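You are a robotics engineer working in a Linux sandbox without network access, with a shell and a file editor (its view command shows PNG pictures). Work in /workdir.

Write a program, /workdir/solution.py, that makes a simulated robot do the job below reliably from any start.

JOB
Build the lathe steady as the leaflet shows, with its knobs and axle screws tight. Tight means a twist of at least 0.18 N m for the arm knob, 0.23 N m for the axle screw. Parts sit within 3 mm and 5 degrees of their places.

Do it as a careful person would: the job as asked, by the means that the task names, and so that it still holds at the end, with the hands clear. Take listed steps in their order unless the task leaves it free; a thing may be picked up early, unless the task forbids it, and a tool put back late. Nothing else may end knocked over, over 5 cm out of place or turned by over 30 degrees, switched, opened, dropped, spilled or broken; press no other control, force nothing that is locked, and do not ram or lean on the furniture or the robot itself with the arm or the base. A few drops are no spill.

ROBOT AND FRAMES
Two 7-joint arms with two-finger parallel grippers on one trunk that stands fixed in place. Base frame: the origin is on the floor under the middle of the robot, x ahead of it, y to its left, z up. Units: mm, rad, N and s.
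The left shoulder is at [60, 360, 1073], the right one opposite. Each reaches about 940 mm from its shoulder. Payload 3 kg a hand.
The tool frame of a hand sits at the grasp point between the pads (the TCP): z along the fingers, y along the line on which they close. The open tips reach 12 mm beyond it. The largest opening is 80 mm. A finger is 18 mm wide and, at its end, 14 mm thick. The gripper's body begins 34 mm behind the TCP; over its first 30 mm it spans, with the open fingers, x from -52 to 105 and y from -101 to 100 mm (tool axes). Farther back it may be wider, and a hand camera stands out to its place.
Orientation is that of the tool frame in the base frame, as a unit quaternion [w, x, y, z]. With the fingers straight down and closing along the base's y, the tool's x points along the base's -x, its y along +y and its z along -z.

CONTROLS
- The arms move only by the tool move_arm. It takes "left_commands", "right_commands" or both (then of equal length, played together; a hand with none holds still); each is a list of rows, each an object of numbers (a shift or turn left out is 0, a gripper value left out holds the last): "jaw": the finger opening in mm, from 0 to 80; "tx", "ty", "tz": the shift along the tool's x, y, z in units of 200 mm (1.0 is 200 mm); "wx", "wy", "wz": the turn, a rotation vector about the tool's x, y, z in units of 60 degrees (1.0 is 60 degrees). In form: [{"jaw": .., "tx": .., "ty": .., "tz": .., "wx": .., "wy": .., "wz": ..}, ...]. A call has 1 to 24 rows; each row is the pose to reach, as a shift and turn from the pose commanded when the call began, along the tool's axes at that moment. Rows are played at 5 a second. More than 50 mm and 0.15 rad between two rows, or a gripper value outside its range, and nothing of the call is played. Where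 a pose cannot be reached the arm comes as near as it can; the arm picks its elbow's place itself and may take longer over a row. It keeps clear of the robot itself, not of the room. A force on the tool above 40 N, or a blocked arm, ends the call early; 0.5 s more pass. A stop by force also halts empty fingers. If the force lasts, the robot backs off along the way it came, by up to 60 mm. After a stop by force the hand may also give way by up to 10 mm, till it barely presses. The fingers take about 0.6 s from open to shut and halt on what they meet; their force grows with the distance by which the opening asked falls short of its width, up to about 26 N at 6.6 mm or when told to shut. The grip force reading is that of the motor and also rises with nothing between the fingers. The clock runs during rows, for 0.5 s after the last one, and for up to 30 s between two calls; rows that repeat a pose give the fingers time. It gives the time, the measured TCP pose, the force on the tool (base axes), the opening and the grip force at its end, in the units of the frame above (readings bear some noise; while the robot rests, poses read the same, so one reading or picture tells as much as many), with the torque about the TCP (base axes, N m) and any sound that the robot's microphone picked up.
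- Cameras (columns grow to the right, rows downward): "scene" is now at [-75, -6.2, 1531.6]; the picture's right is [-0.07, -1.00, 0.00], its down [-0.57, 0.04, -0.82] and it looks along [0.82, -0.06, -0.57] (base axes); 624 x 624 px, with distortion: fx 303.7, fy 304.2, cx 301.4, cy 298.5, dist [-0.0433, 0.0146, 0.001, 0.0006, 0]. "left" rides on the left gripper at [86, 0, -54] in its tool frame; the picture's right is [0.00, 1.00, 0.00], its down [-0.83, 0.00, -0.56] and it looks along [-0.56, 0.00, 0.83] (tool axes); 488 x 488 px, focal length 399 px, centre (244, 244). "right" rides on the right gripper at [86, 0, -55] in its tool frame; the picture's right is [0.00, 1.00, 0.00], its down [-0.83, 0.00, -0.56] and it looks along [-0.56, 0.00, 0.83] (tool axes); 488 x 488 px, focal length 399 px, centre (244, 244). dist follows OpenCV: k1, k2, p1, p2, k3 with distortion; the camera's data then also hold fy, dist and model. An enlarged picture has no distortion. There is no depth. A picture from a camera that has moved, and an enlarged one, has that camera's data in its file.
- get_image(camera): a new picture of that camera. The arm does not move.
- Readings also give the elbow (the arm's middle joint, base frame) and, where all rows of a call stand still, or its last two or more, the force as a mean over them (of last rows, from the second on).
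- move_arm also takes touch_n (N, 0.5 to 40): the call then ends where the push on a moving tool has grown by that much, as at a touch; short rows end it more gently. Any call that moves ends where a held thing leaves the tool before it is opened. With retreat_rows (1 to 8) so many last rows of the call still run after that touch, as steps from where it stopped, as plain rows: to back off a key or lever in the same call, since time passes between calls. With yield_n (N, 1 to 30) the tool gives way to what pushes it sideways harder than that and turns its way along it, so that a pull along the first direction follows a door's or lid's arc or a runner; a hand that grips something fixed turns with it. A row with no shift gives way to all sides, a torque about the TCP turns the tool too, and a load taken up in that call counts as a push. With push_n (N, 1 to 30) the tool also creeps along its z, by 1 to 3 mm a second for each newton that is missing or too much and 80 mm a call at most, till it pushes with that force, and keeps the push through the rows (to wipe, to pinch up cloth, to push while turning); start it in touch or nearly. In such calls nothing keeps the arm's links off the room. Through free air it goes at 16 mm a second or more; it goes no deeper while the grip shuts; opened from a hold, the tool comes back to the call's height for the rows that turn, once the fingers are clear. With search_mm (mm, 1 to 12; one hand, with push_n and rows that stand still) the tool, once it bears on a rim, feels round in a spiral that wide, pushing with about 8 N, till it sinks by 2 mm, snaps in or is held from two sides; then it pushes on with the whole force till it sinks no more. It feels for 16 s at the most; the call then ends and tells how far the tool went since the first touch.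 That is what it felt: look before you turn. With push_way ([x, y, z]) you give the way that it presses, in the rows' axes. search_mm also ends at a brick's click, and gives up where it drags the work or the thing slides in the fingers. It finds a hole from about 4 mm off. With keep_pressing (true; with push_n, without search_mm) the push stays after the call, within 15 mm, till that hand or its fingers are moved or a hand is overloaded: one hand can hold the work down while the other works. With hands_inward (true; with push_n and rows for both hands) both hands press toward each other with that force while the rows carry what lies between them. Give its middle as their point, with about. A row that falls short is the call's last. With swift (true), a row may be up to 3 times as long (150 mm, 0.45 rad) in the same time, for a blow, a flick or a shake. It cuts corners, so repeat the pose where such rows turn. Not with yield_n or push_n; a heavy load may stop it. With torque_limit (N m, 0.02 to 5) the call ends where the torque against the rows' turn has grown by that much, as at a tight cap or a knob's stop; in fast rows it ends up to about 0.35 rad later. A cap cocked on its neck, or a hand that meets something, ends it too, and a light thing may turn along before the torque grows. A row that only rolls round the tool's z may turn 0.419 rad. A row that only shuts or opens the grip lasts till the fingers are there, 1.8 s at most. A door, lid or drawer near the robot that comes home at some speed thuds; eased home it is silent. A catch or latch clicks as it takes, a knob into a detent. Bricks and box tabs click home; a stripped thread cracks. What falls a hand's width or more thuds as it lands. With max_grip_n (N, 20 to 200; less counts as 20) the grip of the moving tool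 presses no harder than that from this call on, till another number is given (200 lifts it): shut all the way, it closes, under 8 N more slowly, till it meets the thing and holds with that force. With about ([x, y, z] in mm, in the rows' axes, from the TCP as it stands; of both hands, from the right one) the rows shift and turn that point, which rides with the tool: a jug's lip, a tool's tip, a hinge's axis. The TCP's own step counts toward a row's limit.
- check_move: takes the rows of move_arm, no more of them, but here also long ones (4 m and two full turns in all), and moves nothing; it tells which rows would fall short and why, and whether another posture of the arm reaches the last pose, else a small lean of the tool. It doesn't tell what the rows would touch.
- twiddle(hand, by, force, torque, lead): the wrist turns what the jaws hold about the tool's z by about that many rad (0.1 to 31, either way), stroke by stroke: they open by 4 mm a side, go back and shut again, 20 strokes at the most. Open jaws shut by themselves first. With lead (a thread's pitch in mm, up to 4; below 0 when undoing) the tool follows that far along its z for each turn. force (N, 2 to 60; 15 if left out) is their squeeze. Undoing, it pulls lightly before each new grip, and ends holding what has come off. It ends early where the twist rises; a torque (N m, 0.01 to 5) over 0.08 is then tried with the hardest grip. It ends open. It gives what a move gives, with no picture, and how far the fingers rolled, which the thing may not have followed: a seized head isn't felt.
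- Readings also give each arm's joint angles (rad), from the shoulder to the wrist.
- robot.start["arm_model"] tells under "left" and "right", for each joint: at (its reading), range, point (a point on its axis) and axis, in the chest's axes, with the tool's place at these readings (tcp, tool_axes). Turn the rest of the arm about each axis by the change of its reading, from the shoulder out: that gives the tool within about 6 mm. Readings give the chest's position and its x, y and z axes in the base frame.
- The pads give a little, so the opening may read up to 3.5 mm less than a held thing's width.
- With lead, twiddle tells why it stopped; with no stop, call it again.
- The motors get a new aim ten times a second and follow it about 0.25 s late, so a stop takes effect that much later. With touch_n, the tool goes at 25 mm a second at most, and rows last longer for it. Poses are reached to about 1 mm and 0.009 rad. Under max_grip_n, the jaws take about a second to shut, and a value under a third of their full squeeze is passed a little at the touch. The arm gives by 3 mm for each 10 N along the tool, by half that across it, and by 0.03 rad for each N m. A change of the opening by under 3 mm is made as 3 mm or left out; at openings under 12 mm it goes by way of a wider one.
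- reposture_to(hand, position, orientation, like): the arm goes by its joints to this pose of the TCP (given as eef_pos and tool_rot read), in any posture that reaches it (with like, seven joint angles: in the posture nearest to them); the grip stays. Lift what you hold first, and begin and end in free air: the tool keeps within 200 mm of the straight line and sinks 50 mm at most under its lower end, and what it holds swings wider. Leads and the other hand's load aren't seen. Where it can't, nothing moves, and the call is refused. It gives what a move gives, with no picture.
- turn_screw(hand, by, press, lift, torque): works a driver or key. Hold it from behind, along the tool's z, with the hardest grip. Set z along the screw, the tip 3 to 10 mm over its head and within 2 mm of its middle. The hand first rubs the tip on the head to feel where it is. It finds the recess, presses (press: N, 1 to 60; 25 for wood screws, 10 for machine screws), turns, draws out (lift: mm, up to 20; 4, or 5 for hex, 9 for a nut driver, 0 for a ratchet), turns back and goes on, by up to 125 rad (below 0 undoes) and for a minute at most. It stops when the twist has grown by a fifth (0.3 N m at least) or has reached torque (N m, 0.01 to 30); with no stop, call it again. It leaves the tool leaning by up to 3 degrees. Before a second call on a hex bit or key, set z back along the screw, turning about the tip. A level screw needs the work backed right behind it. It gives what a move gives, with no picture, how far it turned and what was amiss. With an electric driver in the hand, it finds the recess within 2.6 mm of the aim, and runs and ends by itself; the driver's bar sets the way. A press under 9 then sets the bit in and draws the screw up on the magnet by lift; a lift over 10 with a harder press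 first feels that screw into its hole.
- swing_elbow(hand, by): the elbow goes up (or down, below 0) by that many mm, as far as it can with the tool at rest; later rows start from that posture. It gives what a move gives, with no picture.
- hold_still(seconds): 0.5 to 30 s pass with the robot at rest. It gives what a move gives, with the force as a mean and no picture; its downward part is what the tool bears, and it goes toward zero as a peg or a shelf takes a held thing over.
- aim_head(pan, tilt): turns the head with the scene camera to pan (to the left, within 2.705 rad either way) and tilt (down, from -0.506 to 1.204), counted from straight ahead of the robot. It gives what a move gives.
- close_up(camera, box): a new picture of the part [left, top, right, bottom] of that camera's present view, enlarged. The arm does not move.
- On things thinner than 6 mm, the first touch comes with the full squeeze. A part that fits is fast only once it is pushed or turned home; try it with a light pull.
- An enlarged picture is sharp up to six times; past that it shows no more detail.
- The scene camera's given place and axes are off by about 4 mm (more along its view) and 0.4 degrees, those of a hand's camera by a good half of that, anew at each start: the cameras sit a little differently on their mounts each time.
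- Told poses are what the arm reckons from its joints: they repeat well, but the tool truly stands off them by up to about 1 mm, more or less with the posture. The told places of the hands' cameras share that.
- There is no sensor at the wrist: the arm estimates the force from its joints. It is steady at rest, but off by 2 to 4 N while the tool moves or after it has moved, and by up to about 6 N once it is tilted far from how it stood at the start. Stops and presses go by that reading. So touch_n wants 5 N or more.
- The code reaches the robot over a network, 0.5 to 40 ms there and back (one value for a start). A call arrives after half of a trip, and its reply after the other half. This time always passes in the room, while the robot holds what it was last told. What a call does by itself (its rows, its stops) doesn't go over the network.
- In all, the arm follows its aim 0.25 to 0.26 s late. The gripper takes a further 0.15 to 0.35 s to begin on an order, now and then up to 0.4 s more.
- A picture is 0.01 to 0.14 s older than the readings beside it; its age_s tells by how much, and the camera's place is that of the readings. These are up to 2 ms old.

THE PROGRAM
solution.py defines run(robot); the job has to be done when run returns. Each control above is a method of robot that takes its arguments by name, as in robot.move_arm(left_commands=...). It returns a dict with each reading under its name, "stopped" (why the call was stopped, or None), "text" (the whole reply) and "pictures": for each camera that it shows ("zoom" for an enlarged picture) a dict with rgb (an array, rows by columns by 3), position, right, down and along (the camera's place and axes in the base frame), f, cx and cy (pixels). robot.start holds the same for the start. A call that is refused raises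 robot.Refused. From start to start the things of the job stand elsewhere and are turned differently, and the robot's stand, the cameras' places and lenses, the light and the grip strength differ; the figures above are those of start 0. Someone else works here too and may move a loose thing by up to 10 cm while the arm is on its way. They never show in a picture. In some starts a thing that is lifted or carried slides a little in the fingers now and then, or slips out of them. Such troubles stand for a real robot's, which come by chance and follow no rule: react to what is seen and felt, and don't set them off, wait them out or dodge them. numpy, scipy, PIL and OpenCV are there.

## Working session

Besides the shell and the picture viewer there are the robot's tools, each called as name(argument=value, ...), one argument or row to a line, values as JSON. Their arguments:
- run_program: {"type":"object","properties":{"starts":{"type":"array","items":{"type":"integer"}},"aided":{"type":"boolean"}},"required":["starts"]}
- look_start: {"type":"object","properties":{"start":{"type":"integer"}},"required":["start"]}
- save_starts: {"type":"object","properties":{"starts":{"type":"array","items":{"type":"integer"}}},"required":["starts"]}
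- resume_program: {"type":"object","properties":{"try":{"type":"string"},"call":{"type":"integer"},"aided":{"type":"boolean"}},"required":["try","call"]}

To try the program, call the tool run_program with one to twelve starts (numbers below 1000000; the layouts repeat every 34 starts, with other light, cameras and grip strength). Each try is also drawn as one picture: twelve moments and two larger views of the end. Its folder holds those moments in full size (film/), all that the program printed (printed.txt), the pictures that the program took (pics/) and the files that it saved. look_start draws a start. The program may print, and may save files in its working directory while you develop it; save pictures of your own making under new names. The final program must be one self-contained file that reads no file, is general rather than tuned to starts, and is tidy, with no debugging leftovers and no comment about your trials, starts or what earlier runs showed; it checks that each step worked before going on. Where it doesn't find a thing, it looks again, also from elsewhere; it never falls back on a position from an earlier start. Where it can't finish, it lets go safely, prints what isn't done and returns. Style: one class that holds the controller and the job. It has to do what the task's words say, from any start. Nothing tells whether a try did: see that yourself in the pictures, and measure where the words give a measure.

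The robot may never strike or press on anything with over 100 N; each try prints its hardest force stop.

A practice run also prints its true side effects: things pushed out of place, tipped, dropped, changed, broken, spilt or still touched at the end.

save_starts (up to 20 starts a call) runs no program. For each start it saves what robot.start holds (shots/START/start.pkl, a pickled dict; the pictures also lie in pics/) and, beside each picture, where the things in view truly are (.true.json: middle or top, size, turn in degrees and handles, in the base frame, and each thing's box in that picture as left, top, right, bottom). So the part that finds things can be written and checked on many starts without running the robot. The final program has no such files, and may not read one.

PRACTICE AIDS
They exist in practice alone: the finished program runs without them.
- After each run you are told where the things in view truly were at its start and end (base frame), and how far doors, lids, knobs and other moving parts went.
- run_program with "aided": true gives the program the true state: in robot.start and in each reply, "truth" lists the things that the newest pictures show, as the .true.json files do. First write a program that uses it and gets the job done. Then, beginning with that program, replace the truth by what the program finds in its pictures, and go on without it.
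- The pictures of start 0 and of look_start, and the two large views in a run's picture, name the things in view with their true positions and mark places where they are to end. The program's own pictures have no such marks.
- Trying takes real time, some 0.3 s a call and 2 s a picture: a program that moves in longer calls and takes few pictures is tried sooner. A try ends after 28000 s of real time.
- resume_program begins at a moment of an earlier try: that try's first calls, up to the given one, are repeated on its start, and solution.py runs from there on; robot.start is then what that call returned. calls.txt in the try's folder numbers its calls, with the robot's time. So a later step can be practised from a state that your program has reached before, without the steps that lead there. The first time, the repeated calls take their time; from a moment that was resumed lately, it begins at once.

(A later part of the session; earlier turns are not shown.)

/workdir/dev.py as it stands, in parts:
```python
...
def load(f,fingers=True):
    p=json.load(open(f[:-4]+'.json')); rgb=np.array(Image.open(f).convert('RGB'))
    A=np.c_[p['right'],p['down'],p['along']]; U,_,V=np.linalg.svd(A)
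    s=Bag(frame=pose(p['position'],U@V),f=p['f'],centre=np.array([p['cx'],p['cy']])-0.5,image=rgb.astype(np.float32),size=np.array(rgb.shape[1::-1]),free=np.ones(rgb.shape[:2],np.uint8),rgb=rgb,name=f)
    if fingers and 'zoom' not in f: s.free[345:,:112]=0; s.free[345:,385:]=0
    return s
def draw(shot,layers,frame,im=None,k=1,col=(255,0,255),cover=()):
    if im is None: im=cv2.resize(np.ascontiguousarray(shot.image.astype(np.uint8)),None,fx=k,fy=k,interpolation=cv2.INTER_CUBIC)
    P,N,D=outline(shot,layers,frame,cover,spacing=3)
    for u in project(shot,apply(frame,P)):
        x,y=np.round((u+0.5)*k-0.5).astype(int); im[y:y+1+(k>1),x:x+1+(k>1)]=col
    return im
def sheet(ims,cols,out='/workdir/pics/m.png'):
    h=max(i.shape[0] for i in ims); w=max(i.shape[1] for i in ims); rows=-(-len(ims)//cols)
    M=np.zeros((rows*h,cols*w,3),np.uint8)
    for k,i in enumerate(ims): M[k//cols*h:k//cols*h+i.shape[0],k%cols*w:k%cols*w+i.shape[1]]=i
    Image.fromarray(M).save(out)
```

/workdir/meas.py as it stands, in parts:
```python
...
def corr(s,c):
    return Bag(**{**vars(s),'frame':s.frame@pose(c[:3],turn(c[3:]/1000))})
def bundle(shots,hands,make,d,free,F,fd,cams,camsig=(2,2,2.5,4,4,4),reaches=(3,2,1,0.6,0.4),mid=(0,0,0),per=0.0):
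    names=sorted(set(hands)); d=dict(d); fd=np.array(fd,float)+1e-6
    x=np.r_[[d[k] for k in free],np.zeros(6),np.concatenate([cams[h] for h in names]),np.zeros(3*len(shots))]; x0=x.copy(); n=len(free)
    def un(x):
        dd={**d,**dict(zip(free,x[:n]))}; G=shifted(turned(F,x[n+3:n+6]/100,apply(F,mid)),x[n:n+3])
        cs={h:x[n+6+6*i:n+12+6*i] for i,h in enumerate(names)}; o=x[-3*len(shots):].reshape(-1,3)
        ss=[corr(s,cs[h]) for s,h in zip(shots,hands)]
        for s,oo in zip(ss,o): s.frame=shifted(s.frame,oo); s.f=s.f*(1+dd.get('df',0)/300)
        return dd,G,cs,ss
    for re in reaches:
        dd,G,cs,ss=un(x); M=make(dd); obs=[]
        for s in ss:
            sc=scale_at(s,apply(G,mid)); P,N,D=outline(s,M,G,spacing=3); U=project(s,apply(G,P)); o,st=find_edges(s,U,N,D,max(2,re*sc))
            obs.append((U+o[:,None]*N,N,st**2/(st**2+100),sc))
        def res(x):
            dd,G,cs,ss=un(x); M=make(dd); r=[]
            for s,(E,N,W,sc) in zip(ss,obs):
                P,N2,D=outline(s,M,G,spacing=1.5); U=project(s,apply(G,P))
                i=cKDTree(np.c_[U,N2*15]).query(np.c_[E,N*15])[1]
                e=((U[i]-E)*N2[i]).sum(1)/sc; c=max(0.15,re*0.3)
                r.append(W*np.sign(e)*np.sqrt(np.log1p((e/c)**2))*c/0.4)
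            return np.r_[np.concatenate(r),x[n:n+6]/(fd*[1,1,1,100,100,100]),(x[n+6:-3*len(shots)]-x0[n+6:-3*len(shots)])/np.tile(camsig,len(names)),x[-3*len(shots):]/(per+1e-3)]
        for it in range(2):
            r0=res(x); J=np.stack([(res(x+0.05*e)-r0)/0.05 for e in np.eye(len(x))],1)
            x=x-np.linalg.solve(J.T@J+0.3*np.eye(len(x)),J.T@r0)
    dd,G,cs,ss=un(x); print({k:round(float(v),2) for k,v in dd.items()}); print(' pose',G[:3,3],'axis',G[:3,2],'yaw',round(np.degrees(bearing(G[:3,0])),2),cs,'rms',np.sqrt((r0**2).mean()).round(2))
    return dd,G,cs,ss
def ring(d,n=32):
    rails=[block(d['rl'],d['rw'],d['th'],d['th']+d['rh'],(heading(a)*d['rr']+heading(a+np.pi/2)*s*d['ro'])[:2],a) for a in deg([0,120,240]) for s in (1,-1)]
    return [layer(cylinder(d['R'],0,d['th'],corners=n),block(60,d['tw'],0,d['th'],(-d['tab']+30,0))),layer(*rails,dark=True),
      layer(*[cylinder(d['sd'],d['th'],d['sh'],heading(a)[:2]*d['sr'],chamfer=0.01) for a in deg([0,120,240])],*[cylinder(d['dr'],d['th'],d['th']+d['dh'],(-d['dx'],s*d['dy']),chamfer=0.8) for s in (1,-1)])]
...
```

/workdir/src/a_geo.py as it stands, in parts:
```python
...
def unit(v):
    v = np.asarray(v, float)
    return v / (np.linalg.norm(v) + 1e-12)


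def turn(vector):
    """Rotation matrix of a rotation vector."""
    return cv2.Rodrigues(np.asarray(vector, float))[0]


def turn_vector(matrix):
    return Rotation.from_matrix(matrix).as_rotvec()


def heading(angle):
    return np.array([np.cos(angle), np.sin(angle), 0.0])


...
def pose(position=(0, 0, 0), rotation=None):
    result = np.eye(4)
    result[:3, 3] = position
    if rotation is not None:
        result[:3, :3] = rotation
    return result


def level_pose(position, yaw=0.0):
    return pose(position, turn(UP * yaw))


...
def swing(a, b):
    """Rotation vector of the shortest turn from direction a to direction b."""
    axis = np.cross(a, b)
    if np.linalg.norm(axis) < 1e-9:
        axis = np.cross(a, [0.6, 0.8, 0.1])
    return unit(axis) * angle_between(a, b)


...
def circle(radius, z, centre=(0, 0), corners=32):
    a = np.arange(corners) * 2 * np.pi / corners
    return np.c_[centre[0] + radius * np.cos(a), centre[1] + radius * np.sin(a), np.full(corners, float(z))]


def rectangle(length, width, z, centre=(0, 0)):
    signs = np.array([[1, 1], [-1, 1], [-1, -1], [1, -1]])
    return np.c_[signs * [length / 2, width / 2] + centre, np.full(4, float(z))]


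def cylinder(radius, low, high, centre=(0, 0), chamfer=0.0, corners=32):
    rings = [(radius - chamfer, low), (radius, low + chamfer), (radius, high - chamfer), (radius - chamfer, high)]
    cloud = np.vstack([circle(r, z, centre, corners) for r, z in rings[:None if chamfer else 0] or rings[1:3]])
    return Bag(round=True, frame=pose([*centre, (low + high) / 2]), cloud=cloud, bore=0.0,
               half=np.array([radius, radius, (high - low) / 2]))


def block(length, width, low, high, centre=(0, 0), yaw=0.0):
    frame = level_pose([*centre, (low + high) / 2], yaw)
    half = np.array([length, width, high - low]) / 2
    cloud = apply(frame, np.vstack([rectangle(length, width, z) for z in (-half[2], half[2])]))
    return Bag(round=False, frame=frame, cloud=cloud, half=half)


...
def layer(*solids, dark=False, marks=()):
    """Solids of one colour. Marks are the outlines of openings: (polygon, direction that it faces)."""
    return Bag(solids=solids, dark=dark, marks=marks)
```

```bash
cd /workdir; python3 - <<'E'
s=open('meas.py').read()
s=s.replace("J=np.stack([(res(x+0.05*e)-r0)/0.05 for e in np.eye(len(x))],1)","h=np.r_[[0.15]*n,[0.15]*3,[0.5]*3,([0.2]*3+[1.5]*3)*len(names),[0.1]*(3*len(shots))]; J=np.stack([(res(x+k*e)-res(x-k*e))/(2*k) if (per or i<len(x)-3*len(shots)) else 0*r0 for i,(k,e) in enumerate(zip(h,np.eye(len(x))))],1)")
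s=s.replace("x=x-np.linalg.solve(J.T@J+0.3*np.eye(len(x)),J.T@r0)","x=x-np.linalg.solve(J.T@J+0.02*np.eye(len(x)),J.T@r0)")
open('meas.py','w').write(s)
E
cat > meas2.py <<'E'
from meas import *
import pickle
D='runs/010_start0/pics/'
ns=('004_right','007_right','011_right','013_right','015_right','019_right','027_left','030_zoom')
shots=[load(D+n+'.png') for n in ns]; hands=['right' if 'right' in n else 'left' for n in ns]
d=dict(th=18,R=125,tw=140,tab=150,rl=44.4,rw=6.7,rh=3.6,rr=96.7,ro=18,sr=104,dr=4,dh=16,dx=135,dy=40,sd=3,sh=45.5)
F=level_pose([753.5,-63.5,749],-np.pi/2)
cams={'right':np.array([-1.2,-3,1.5,-6,1.4,1]),'left':np.zeros(6)}
d,G,cams,ss=bundle(shots,hands,ring,d,[k for k in d if k!='R'],F,[2,2,0,0,0,.02],cams,reaches=(5,3,1.5,.6))
for s in ss:
    r=fit([s],ring(d),G,[3,3,3,.03,.03,.03],1); print(r.pose[:3,3]-G[:3,3],turn_vector(r.pose[:3,:3]@G[:3,:3].T)*1000,round(r.match,2))
pickle.dump(cams,open('cams0.pkl','wb'))
E
python3 meas2.py
cat > meas4.py <<'E'
from meas import *
import pickle
cams=pickle.load(open('cams0.pkl','rb'))
D='runs/009_start0/pics/'; D2='runs/010_start0/pics/'
ims=[]
def do(name,files,hand,make,d,fixed,F,mid,fd=[2,2,0.3,0,0,0],re=(3,2,1,.5,.3)):
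    shots=[load(f+'.png') for f in files]; print(name)
    r=fit([corr(s,cams[hand]) for s in shots],make(d),F,np.array(fd)*[2,2,1,1,1,1],5,middle=mid)
    d,G,_,ss=bundle(shots,[hand]*len(shots),make,d,[k for k in d if k not in fixed],r.pose,fd,{hand:cams[hand]},camsig=[.001]*6,reaches=re,mid=mid)
    ims.append(draw(ss[0],make(d),G)); return d,G
def knob(d):
    return [layer(cylinder(d['br'],0,d['bh'],chamfer=0.5)),layer(cylinder(d['core'],d['bh'],22,chamfer=1),*[cylinder(d['lr'],d['bh'],22,heading(a)[:2]*(d['R']-d['lr']),chamfer=1,corners=16) for a in deg(np.arange(0,360,60))],dark=True)]
do('washer',[D+'025_zoom'],'left',lambda d:[layer(cylinder(d['R'],0,d['h'],chamfer=0.5),marks=[(circle(d['r'],d['h']-d['c']),UP)])],dict(R=13,h=9,r=3.4,c=0.4),[],level_pose([811,132,749]),(0,0,4))
do('wheel',[D+'033_zoom'],'right',lambda d:[layer(cylinder(d['R'],d['z'],18-d['z'],chamfer=d['c'],corners=28),marks=[(circle(d['r'],17.5),UP)])],dict(R=19,z=0.5,r=6.3,c=2),[],level_pose([736,-310,749]),(0,0,9))
do('axle',[D+'035_zoom',D2+'021_right'],'right',lambda d:[layer(cylinder(d['r0'],0,d['z0'],chamfer=0.5),cylinder(d['R'],d['z0'],d['z1'],chamfer=0.6),cylinder(d['r1'],d['z1'],30,chamfer=0.6),marks=[(circle(d['r'],29.2),UP)])],dict(r0=5,z0=6,R=9,z1=11,r1=6,r=3.2),[],level_pose([826,-280,749]),(0,0,15))
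do('knob',[D+'027_zoom'],'left',knob,dict(br=7,bh=9,core=13,lr=4.5,R=16),['br'],level_pose([851,269,749],deg(-2)),(0,0,15),fd=[2,2,.3,0,0,.1])
a=unit([-np.cos(deg(155-90))*1,-np.sin(deg(155-90)),0.17])*[-1,-1,1]
do('screw',[D+'037_zoom',D+'040_zoom'],'right',lambda d:[layer(cylinder(d['r0'],0,d['z0'],chamfer=0.9),cylinder(d['R'],d['z0'],d['z1']),cylinder(d['r1'],d['z1'],d['h'],chamfer=0.4),dark=True)],dict(r0=3,z0=35,R=9,z1=36.6,r1=5,h=42),[],pose(np.array([790,-481,746.5])-unit([.33,.93,.17])*21,turn(swing(UP,[.33,.93,.17]))),(0,0,21),fd=[2,2,1,.1,.1,.1])
do('arm',[D+'020_zoom',D+'022_zoom'],'left',lambda d:[layer(block(d['l'],d['w'],0,12),marks=[(circle(d['r'],12,(-d['hx'],0)),UP),(rectangle(d['sl'],d['sw'],12,(d['sx'],0)),UP)])],dict(l=118,w=28,r=5.2,hx=45,sl=23,sw=6.8,sx=17),[],level_pose([755,275,749],-np.pi/2),(0,0,6),fd=[2,2,.3,0,0,.05])
do('foot',[D+'022_zoom',D+'020_zoom'],'left',lambda d:[layer(block(d['l'],d['w'],0,30),marks=[(circle(d['r'],30,(s*d['hx'],0)),UP) for s in (1,-1)])],dict(l=120,w=28,r=4.2,hx=40),[],level_pose([804,264,749],deg(89)),(0,0,15),fd=[2,2,.3,0,0,.05])
do('key',[D2+'021_right',D+'042_zoom',D2+'019_right'],'right',lambda d:[layer(block(36+d['b'],36+d['b'],0,45),marks=[(circle(d['r'],45),UP)])],dict(b=0,r=4),[],level_pose([875,-335,749]),(0,0,15),fd=[4,4,.3,0,0,.05],re=(5,3,2,1,.5))
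sheet(ims,4)
E
python3 meas4.py 2>&1 | sed 's/{.\(left\|right\).: array.*rms/rms/'
```

```text
{'th': 16.71, 'R': 125.0, 'tw': 139.79, 'tab': 150.09, 'rl': 44.43, 'rw': 6.68, 'rh': 3.66, 'rr': 96.55, 'ro': 17.91, 'sr': 104.08, 'dr': 4.02, 'dh': 16.13, 'dx': 134.05, 'dy': 40.04, 'sd': 2.91, 'sh': 43.84}
 pose [753.35 -63.65 749.  ] axis [0. 0. 1.] yaw -89.99 {'left': array([-1.51, -0.08, -1.71,  1.97, -0.72,  6.74]), 'right': array([-1.35, -3.6 ,  2.42, -6.03,  1.82,  1.2 ])} rms 0.42
[-0.02 -0.06 -0.05] [-2.86  1.05  0.19] 0.93
[-0.05 -0.37 -0.21] [-1.13  4.07  0.78] 0.98
[-0.21  0.12  0.1 ] [-2.56  2.59  0.36] 0.98
[0.12 0.16 0.28] [-2.54 -3.04  0.41] 0.97
[-0.02 -0.03  0.26] [-3.27  5.03  0.33] 0.98
[-0.07  0.05 -0.54] [-5.35 -2.67  1.67] 0.94
[-0.03  0.04  0.12] [ 1.11  2.7  -0.3 ] 0.95
[ 0.03 -0.06  0.23] [-3.58  0.52  0.09] 0.9
washer
{'R': 13.03, 'h': 8.79, 'r': 3.43, 'c': 0.48}
 pose [809.82 130.36 748.49] axis [ 0. -0.  1.] yaw 0.0 rms 0.03
wheel
{'R': 18.89, 'z': 0.39, 'r': 6.24, 'c': 1.89}
 pose [ 733.27 -310.57  748.64] axis [-0.  0.  1.] yaw -0.0 rms 0.18
axle
{'r0': 5.0, 'z0': 9.58, 'R': 9.03, 'z1': 10.8, 'r1': 5.96, 'r': 3.09}
 pose [ 824.57 -280.01  748.02] axis [-0.  0.  1.] yaw 0.0 rms 0.27
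knob
{'br': 7.0, 'bh': 9.01, 'core': 12.71, 'lr': 4.4, 'R': 15.59}
 pose [848.52 267.63 748.87] axis [0. 0. 1.] yaw -1.65 rms 0.21
screw
{'r0': 2.63, 'z0': 35.75, 'R': 8.87, 'z1': 36.83, 'r1': 4.79, 'h': 42.61}
 pose [ 783.41 -502.32  740.52] axis [0.23 0.95 0.2 ] yaw -9.78 rms 0.27
arm
{'l': 118.85, 'w': 28.12, 'r': 5.32, 'hx': 45.18, 'sl': 23.11, 'sw': 6.95, 'sx': 17.24}
 pose [753.82 273.8  746.81] axis [ 0. -0.  1.] yaw -90.07 rms 0.31
foot
{'l': 120.82, 'w': 27.97, 'r': 4.33, 'hx': 40.32}
 pose [803.39 262.6  746.45] axis [ 0. -0.  1.] yaw 88.81 rms 0.34
key
{'b': 6.06, 'r': 4.07}
 pose [ 878.22 -341.17  749.  ] axis [ 0. -0.  1.] yaw -1.06 rms 0.35
```

View /workdir/pics/m.png

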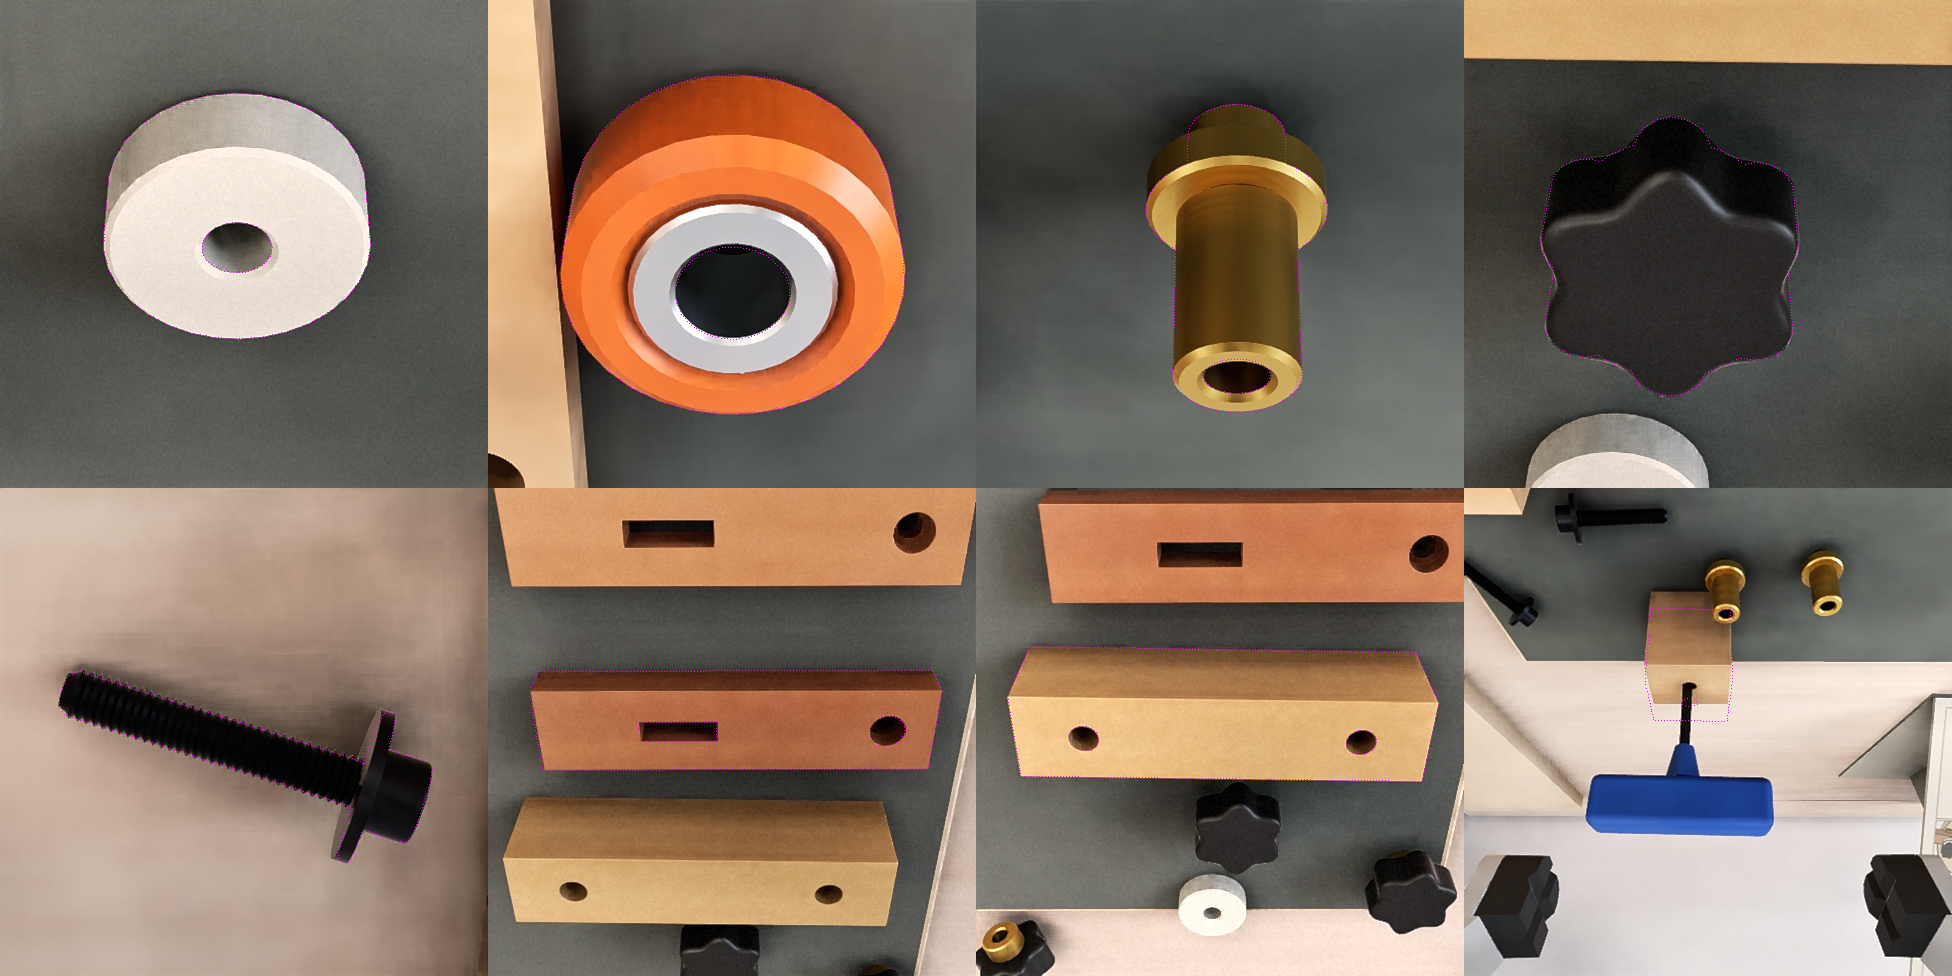

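```bash
cd /workdir && ls -la && ls src runs && cat src/a_geo.py
```

```text
total 108
drwxr-xr-x  7 agent agent  4096 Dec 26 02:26 .
drwxr-xr-x 22 root  root   4096 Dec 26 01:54 ..
-rw-r--r--  1 agent agent 22656 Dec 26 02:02 all_truth.txt
-rw-r--r--  1 agent agent  2654 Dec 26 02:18 base0.py
-rw-r--r--  1 agent agent   628 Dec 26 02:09 cam.py
-rw-r--r--  1 agent agent   293 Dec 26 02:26 cams0.pkl
-rw-r--r--  1 agent agent  1309 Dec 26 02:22 dev.py
-rw-r--r--  1 agent agent  1568 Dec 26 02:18 exp.py
-rw-r--r--  1 agent agent  2076 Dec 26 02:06 kin.py
-rw-r--r--  1 agent agent     0 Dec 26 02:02 lib0.py
-rw-r--r--  1 agent agent  4032 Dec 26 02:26 meas.py
-rw-r--r--  1 agent agent   773 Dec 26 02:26 meas2.py
-rw-r--r--  1 agent agent  1309 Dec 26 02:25 meas3.py
-rw-r--r--  1 agent agent  2874 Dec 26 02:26 meas4.py
-rw-r--r--  1 agent agent   440 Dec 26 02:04 mont.py
drwxr-xr-x  2 agent agent  4096 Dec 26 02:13 pics
drwxr-xr-x 20 agent agent  4096 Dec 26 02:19 runs
drwxr-xr-x 22 agent agent  4096 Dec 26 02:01 shots
-rw-r--r--  1 agent agent  4222 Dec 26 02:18 solution.py
drwxr-xr-x  2 agent agent  4096 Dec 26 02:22 src
drwxr-xr-x  3 agent agent  4096 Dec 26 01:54 start0
runs:
002_start1
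003_start0
004_start0
005_start0
006_start0
007_start0
008_start1
008_start10
008_start2
008_start3
008_start4
008_start5
008_start6
008_start7
008_start8
008_start9
009_start0
010_start0

src:
a_geo.py
c_fit.py
"""Builds the lathe steady shown on the leaflet with a two-armed robot.

Units are mm, rad, N and s. A pose is a 4 x 4 matrix; a part's own z axis
points up when the part is mounted, and its origin lies on its lowest face.
"""
from types import SimpleNamespace as Bag

import cv2
import numpy as np
from scipy.optimize import least_squares
from scipy.spatial.transform import Rotation

deg = np.radians
UP = np.array([0.0, 0.0, 1.0])
HANDS = ("left", "right")


# ---------------------------------------------------------------- poses

def unit(v):
    v = np.asarray(v, float)
    return v / (np.linalg.norm(v) + 1e-12)


def turn(vector):
    """Rotation matrix of a rotation vector."""
    return cv2.Rodrigues(np.asarray(vector, float))[0]


def turn_vector(matrix):
    return Rotation.from_matrix(matrix).as_rotvec()


def heading(angle):
    return np.array([np.cos(angle), np.sin(angle), 0.0])


def bearing(v):
    return float(np.arctan2(v[1], v[0]))


def wrap(angle, period=2 * np.pi):
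    return (angle + period / 2) % period - period / 2


def angle_between(a, b):
    return float(np.arccos(np.clip(unit(a) @ unit(b), -1, 1)))


def pose(position=(0, 0, 0), rotation=None):
    result = np.eye(4)
    result[:3, 3] = position
    if rotation is not None:
        result[:3, :3] = rotation
    return result


def level_pose(position, yaw=0.0):
    return pose(position, turn(UP * yaw))


def apply(frame, points):
    return np.asarray(points, float) @ frame[:3, :3].T + frame[:3, 3]


def inverse(frame):
    return pose(-frame[:3, :3].T @ frame[:3, 3], frame[:3, :3].T)


def shifted(frame, shift):
    return pose(frame[:3, 3] + shift, frame[:3, :3])


def turned(frame, vector, about):
    """The frame turned by a rotation vector about a point."""
    rotation = turn(vector)
    return pose(about + rotation @ (frame[:3, 3] - about), rotation @ frame[:3, :3])


def swing(a, b):
    """Rotation vector of the shortest turn from direction a to direction b."""
    axis = np.cross(a, b)
    if np.linalg.norm(axis) < 1e-9:
        axis = np.cross(a, [0.6, 0.8, 0.1])
    return unit(axis) * angle_between(a, b)


def blend(a, b, share):
    """The pose that lies a share of the way from a to b."""
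    spin = turn_vector(b[:3, :3] @ a[:3, :3].T)
    return pose(a[:3, 3] + share * (b[:3, 3] - a[:3, 3]), turn(spin * share) @ a[:3, :3])


def tool_pose(position, yaw, lean=0.0, toward=0.0):
    """Fingers down with the camera on the side of yaw + pi, then leaned so
    that the fingers point a little toward the bearing `toward`."""
    tip = turn(np.cross(heading(toward), UP) * lean)
    return pose(position, tip @ turn(UP * yaw) @ np.diag([-1.0, 1.0, -1.0]))


# ---------------------------------------------------------------- solids

def circle(radius, z, centre=(0, 0), corners=32):
    a = np.arange(corners) * 2 * np.pi / corners
    return np.c_[centre[0] + radius * np.cos(a), centre[1] + radius * np.sin(a), np.full(corners, float(z))]


def rectangle(length, width, z, centre=(0, 0)):
    signs = np.array([[1, 1], [-1, 1], [-1, -1], [1, -1]])
    return np.c_[signs * [length / 2, width / 2] + centre, np.full(4, float(z))]


def cylinder(radius, low, high, centre=(0, 0), chamfer=0.0, corners=32):
    rings = [(radius - chamfer, low), (radius, low + chamfer), (radius, high - chamfer), (radius - chamfer, high)]
    cloud = np.vstack([circle(r, z, centre, corners) for r, z in rings[:None if chamfer else 0] or rings[1:3]])
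    return Bag(round=True, frame=pose([*centre, (low + high) / 2]), cloud=cloud, bore=0.0,
               half=np.array([radius, radius, (high - low) / 2]))


def block(length, width, low, high, centre=(0, 0), yaw=0.0):
    frame = level_pose([*centre, (low + high) / 2], yaw)
    half = np.array([length, width, high - low]) / 2
    cloud = apply(frame, np.vstack([rectangle(length, width, z) for z in (-half[2], half[2])]))
    return Bag(round=False, frame=frame, cloud=cloud, half=half)


def placed(frame, solid):
    return Bag(**{**vars(solid), "frame": frame @ solid.frame, "cloud": apply(frame, solid.cloud)})


def distance(solid, points):
    """Signed distance of points from a solid."""
    local = (points - solid.frame[:3, 3]) @ solid.frame[:3, :3]
    if solid.round:
        radius = np.hypot(local[..., 0], local[..., 1])
        radial = radius - solid.half[0]
        if solid.bore:
            radial = np.maximum(radial, solid.bore - radius)
        gaps = np.stack([radial, np.abs(local[..., 2]) - solid.half[2]], -1)
    else:
        gaps = np.abs(local) - solid.half
    return np.sqrt((np.maximum(gaps, 0) ** 2).sum(-1)) + np.minimum(gaps.max(-1), 0)


def layer(*solids, dark=False, marks=()):
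    """Solids of one colour. Marks are the outlines of openings: (polygon, direction that it faces)."""
    return Bag(solids=solids, dark=dark, marks=marks)
```

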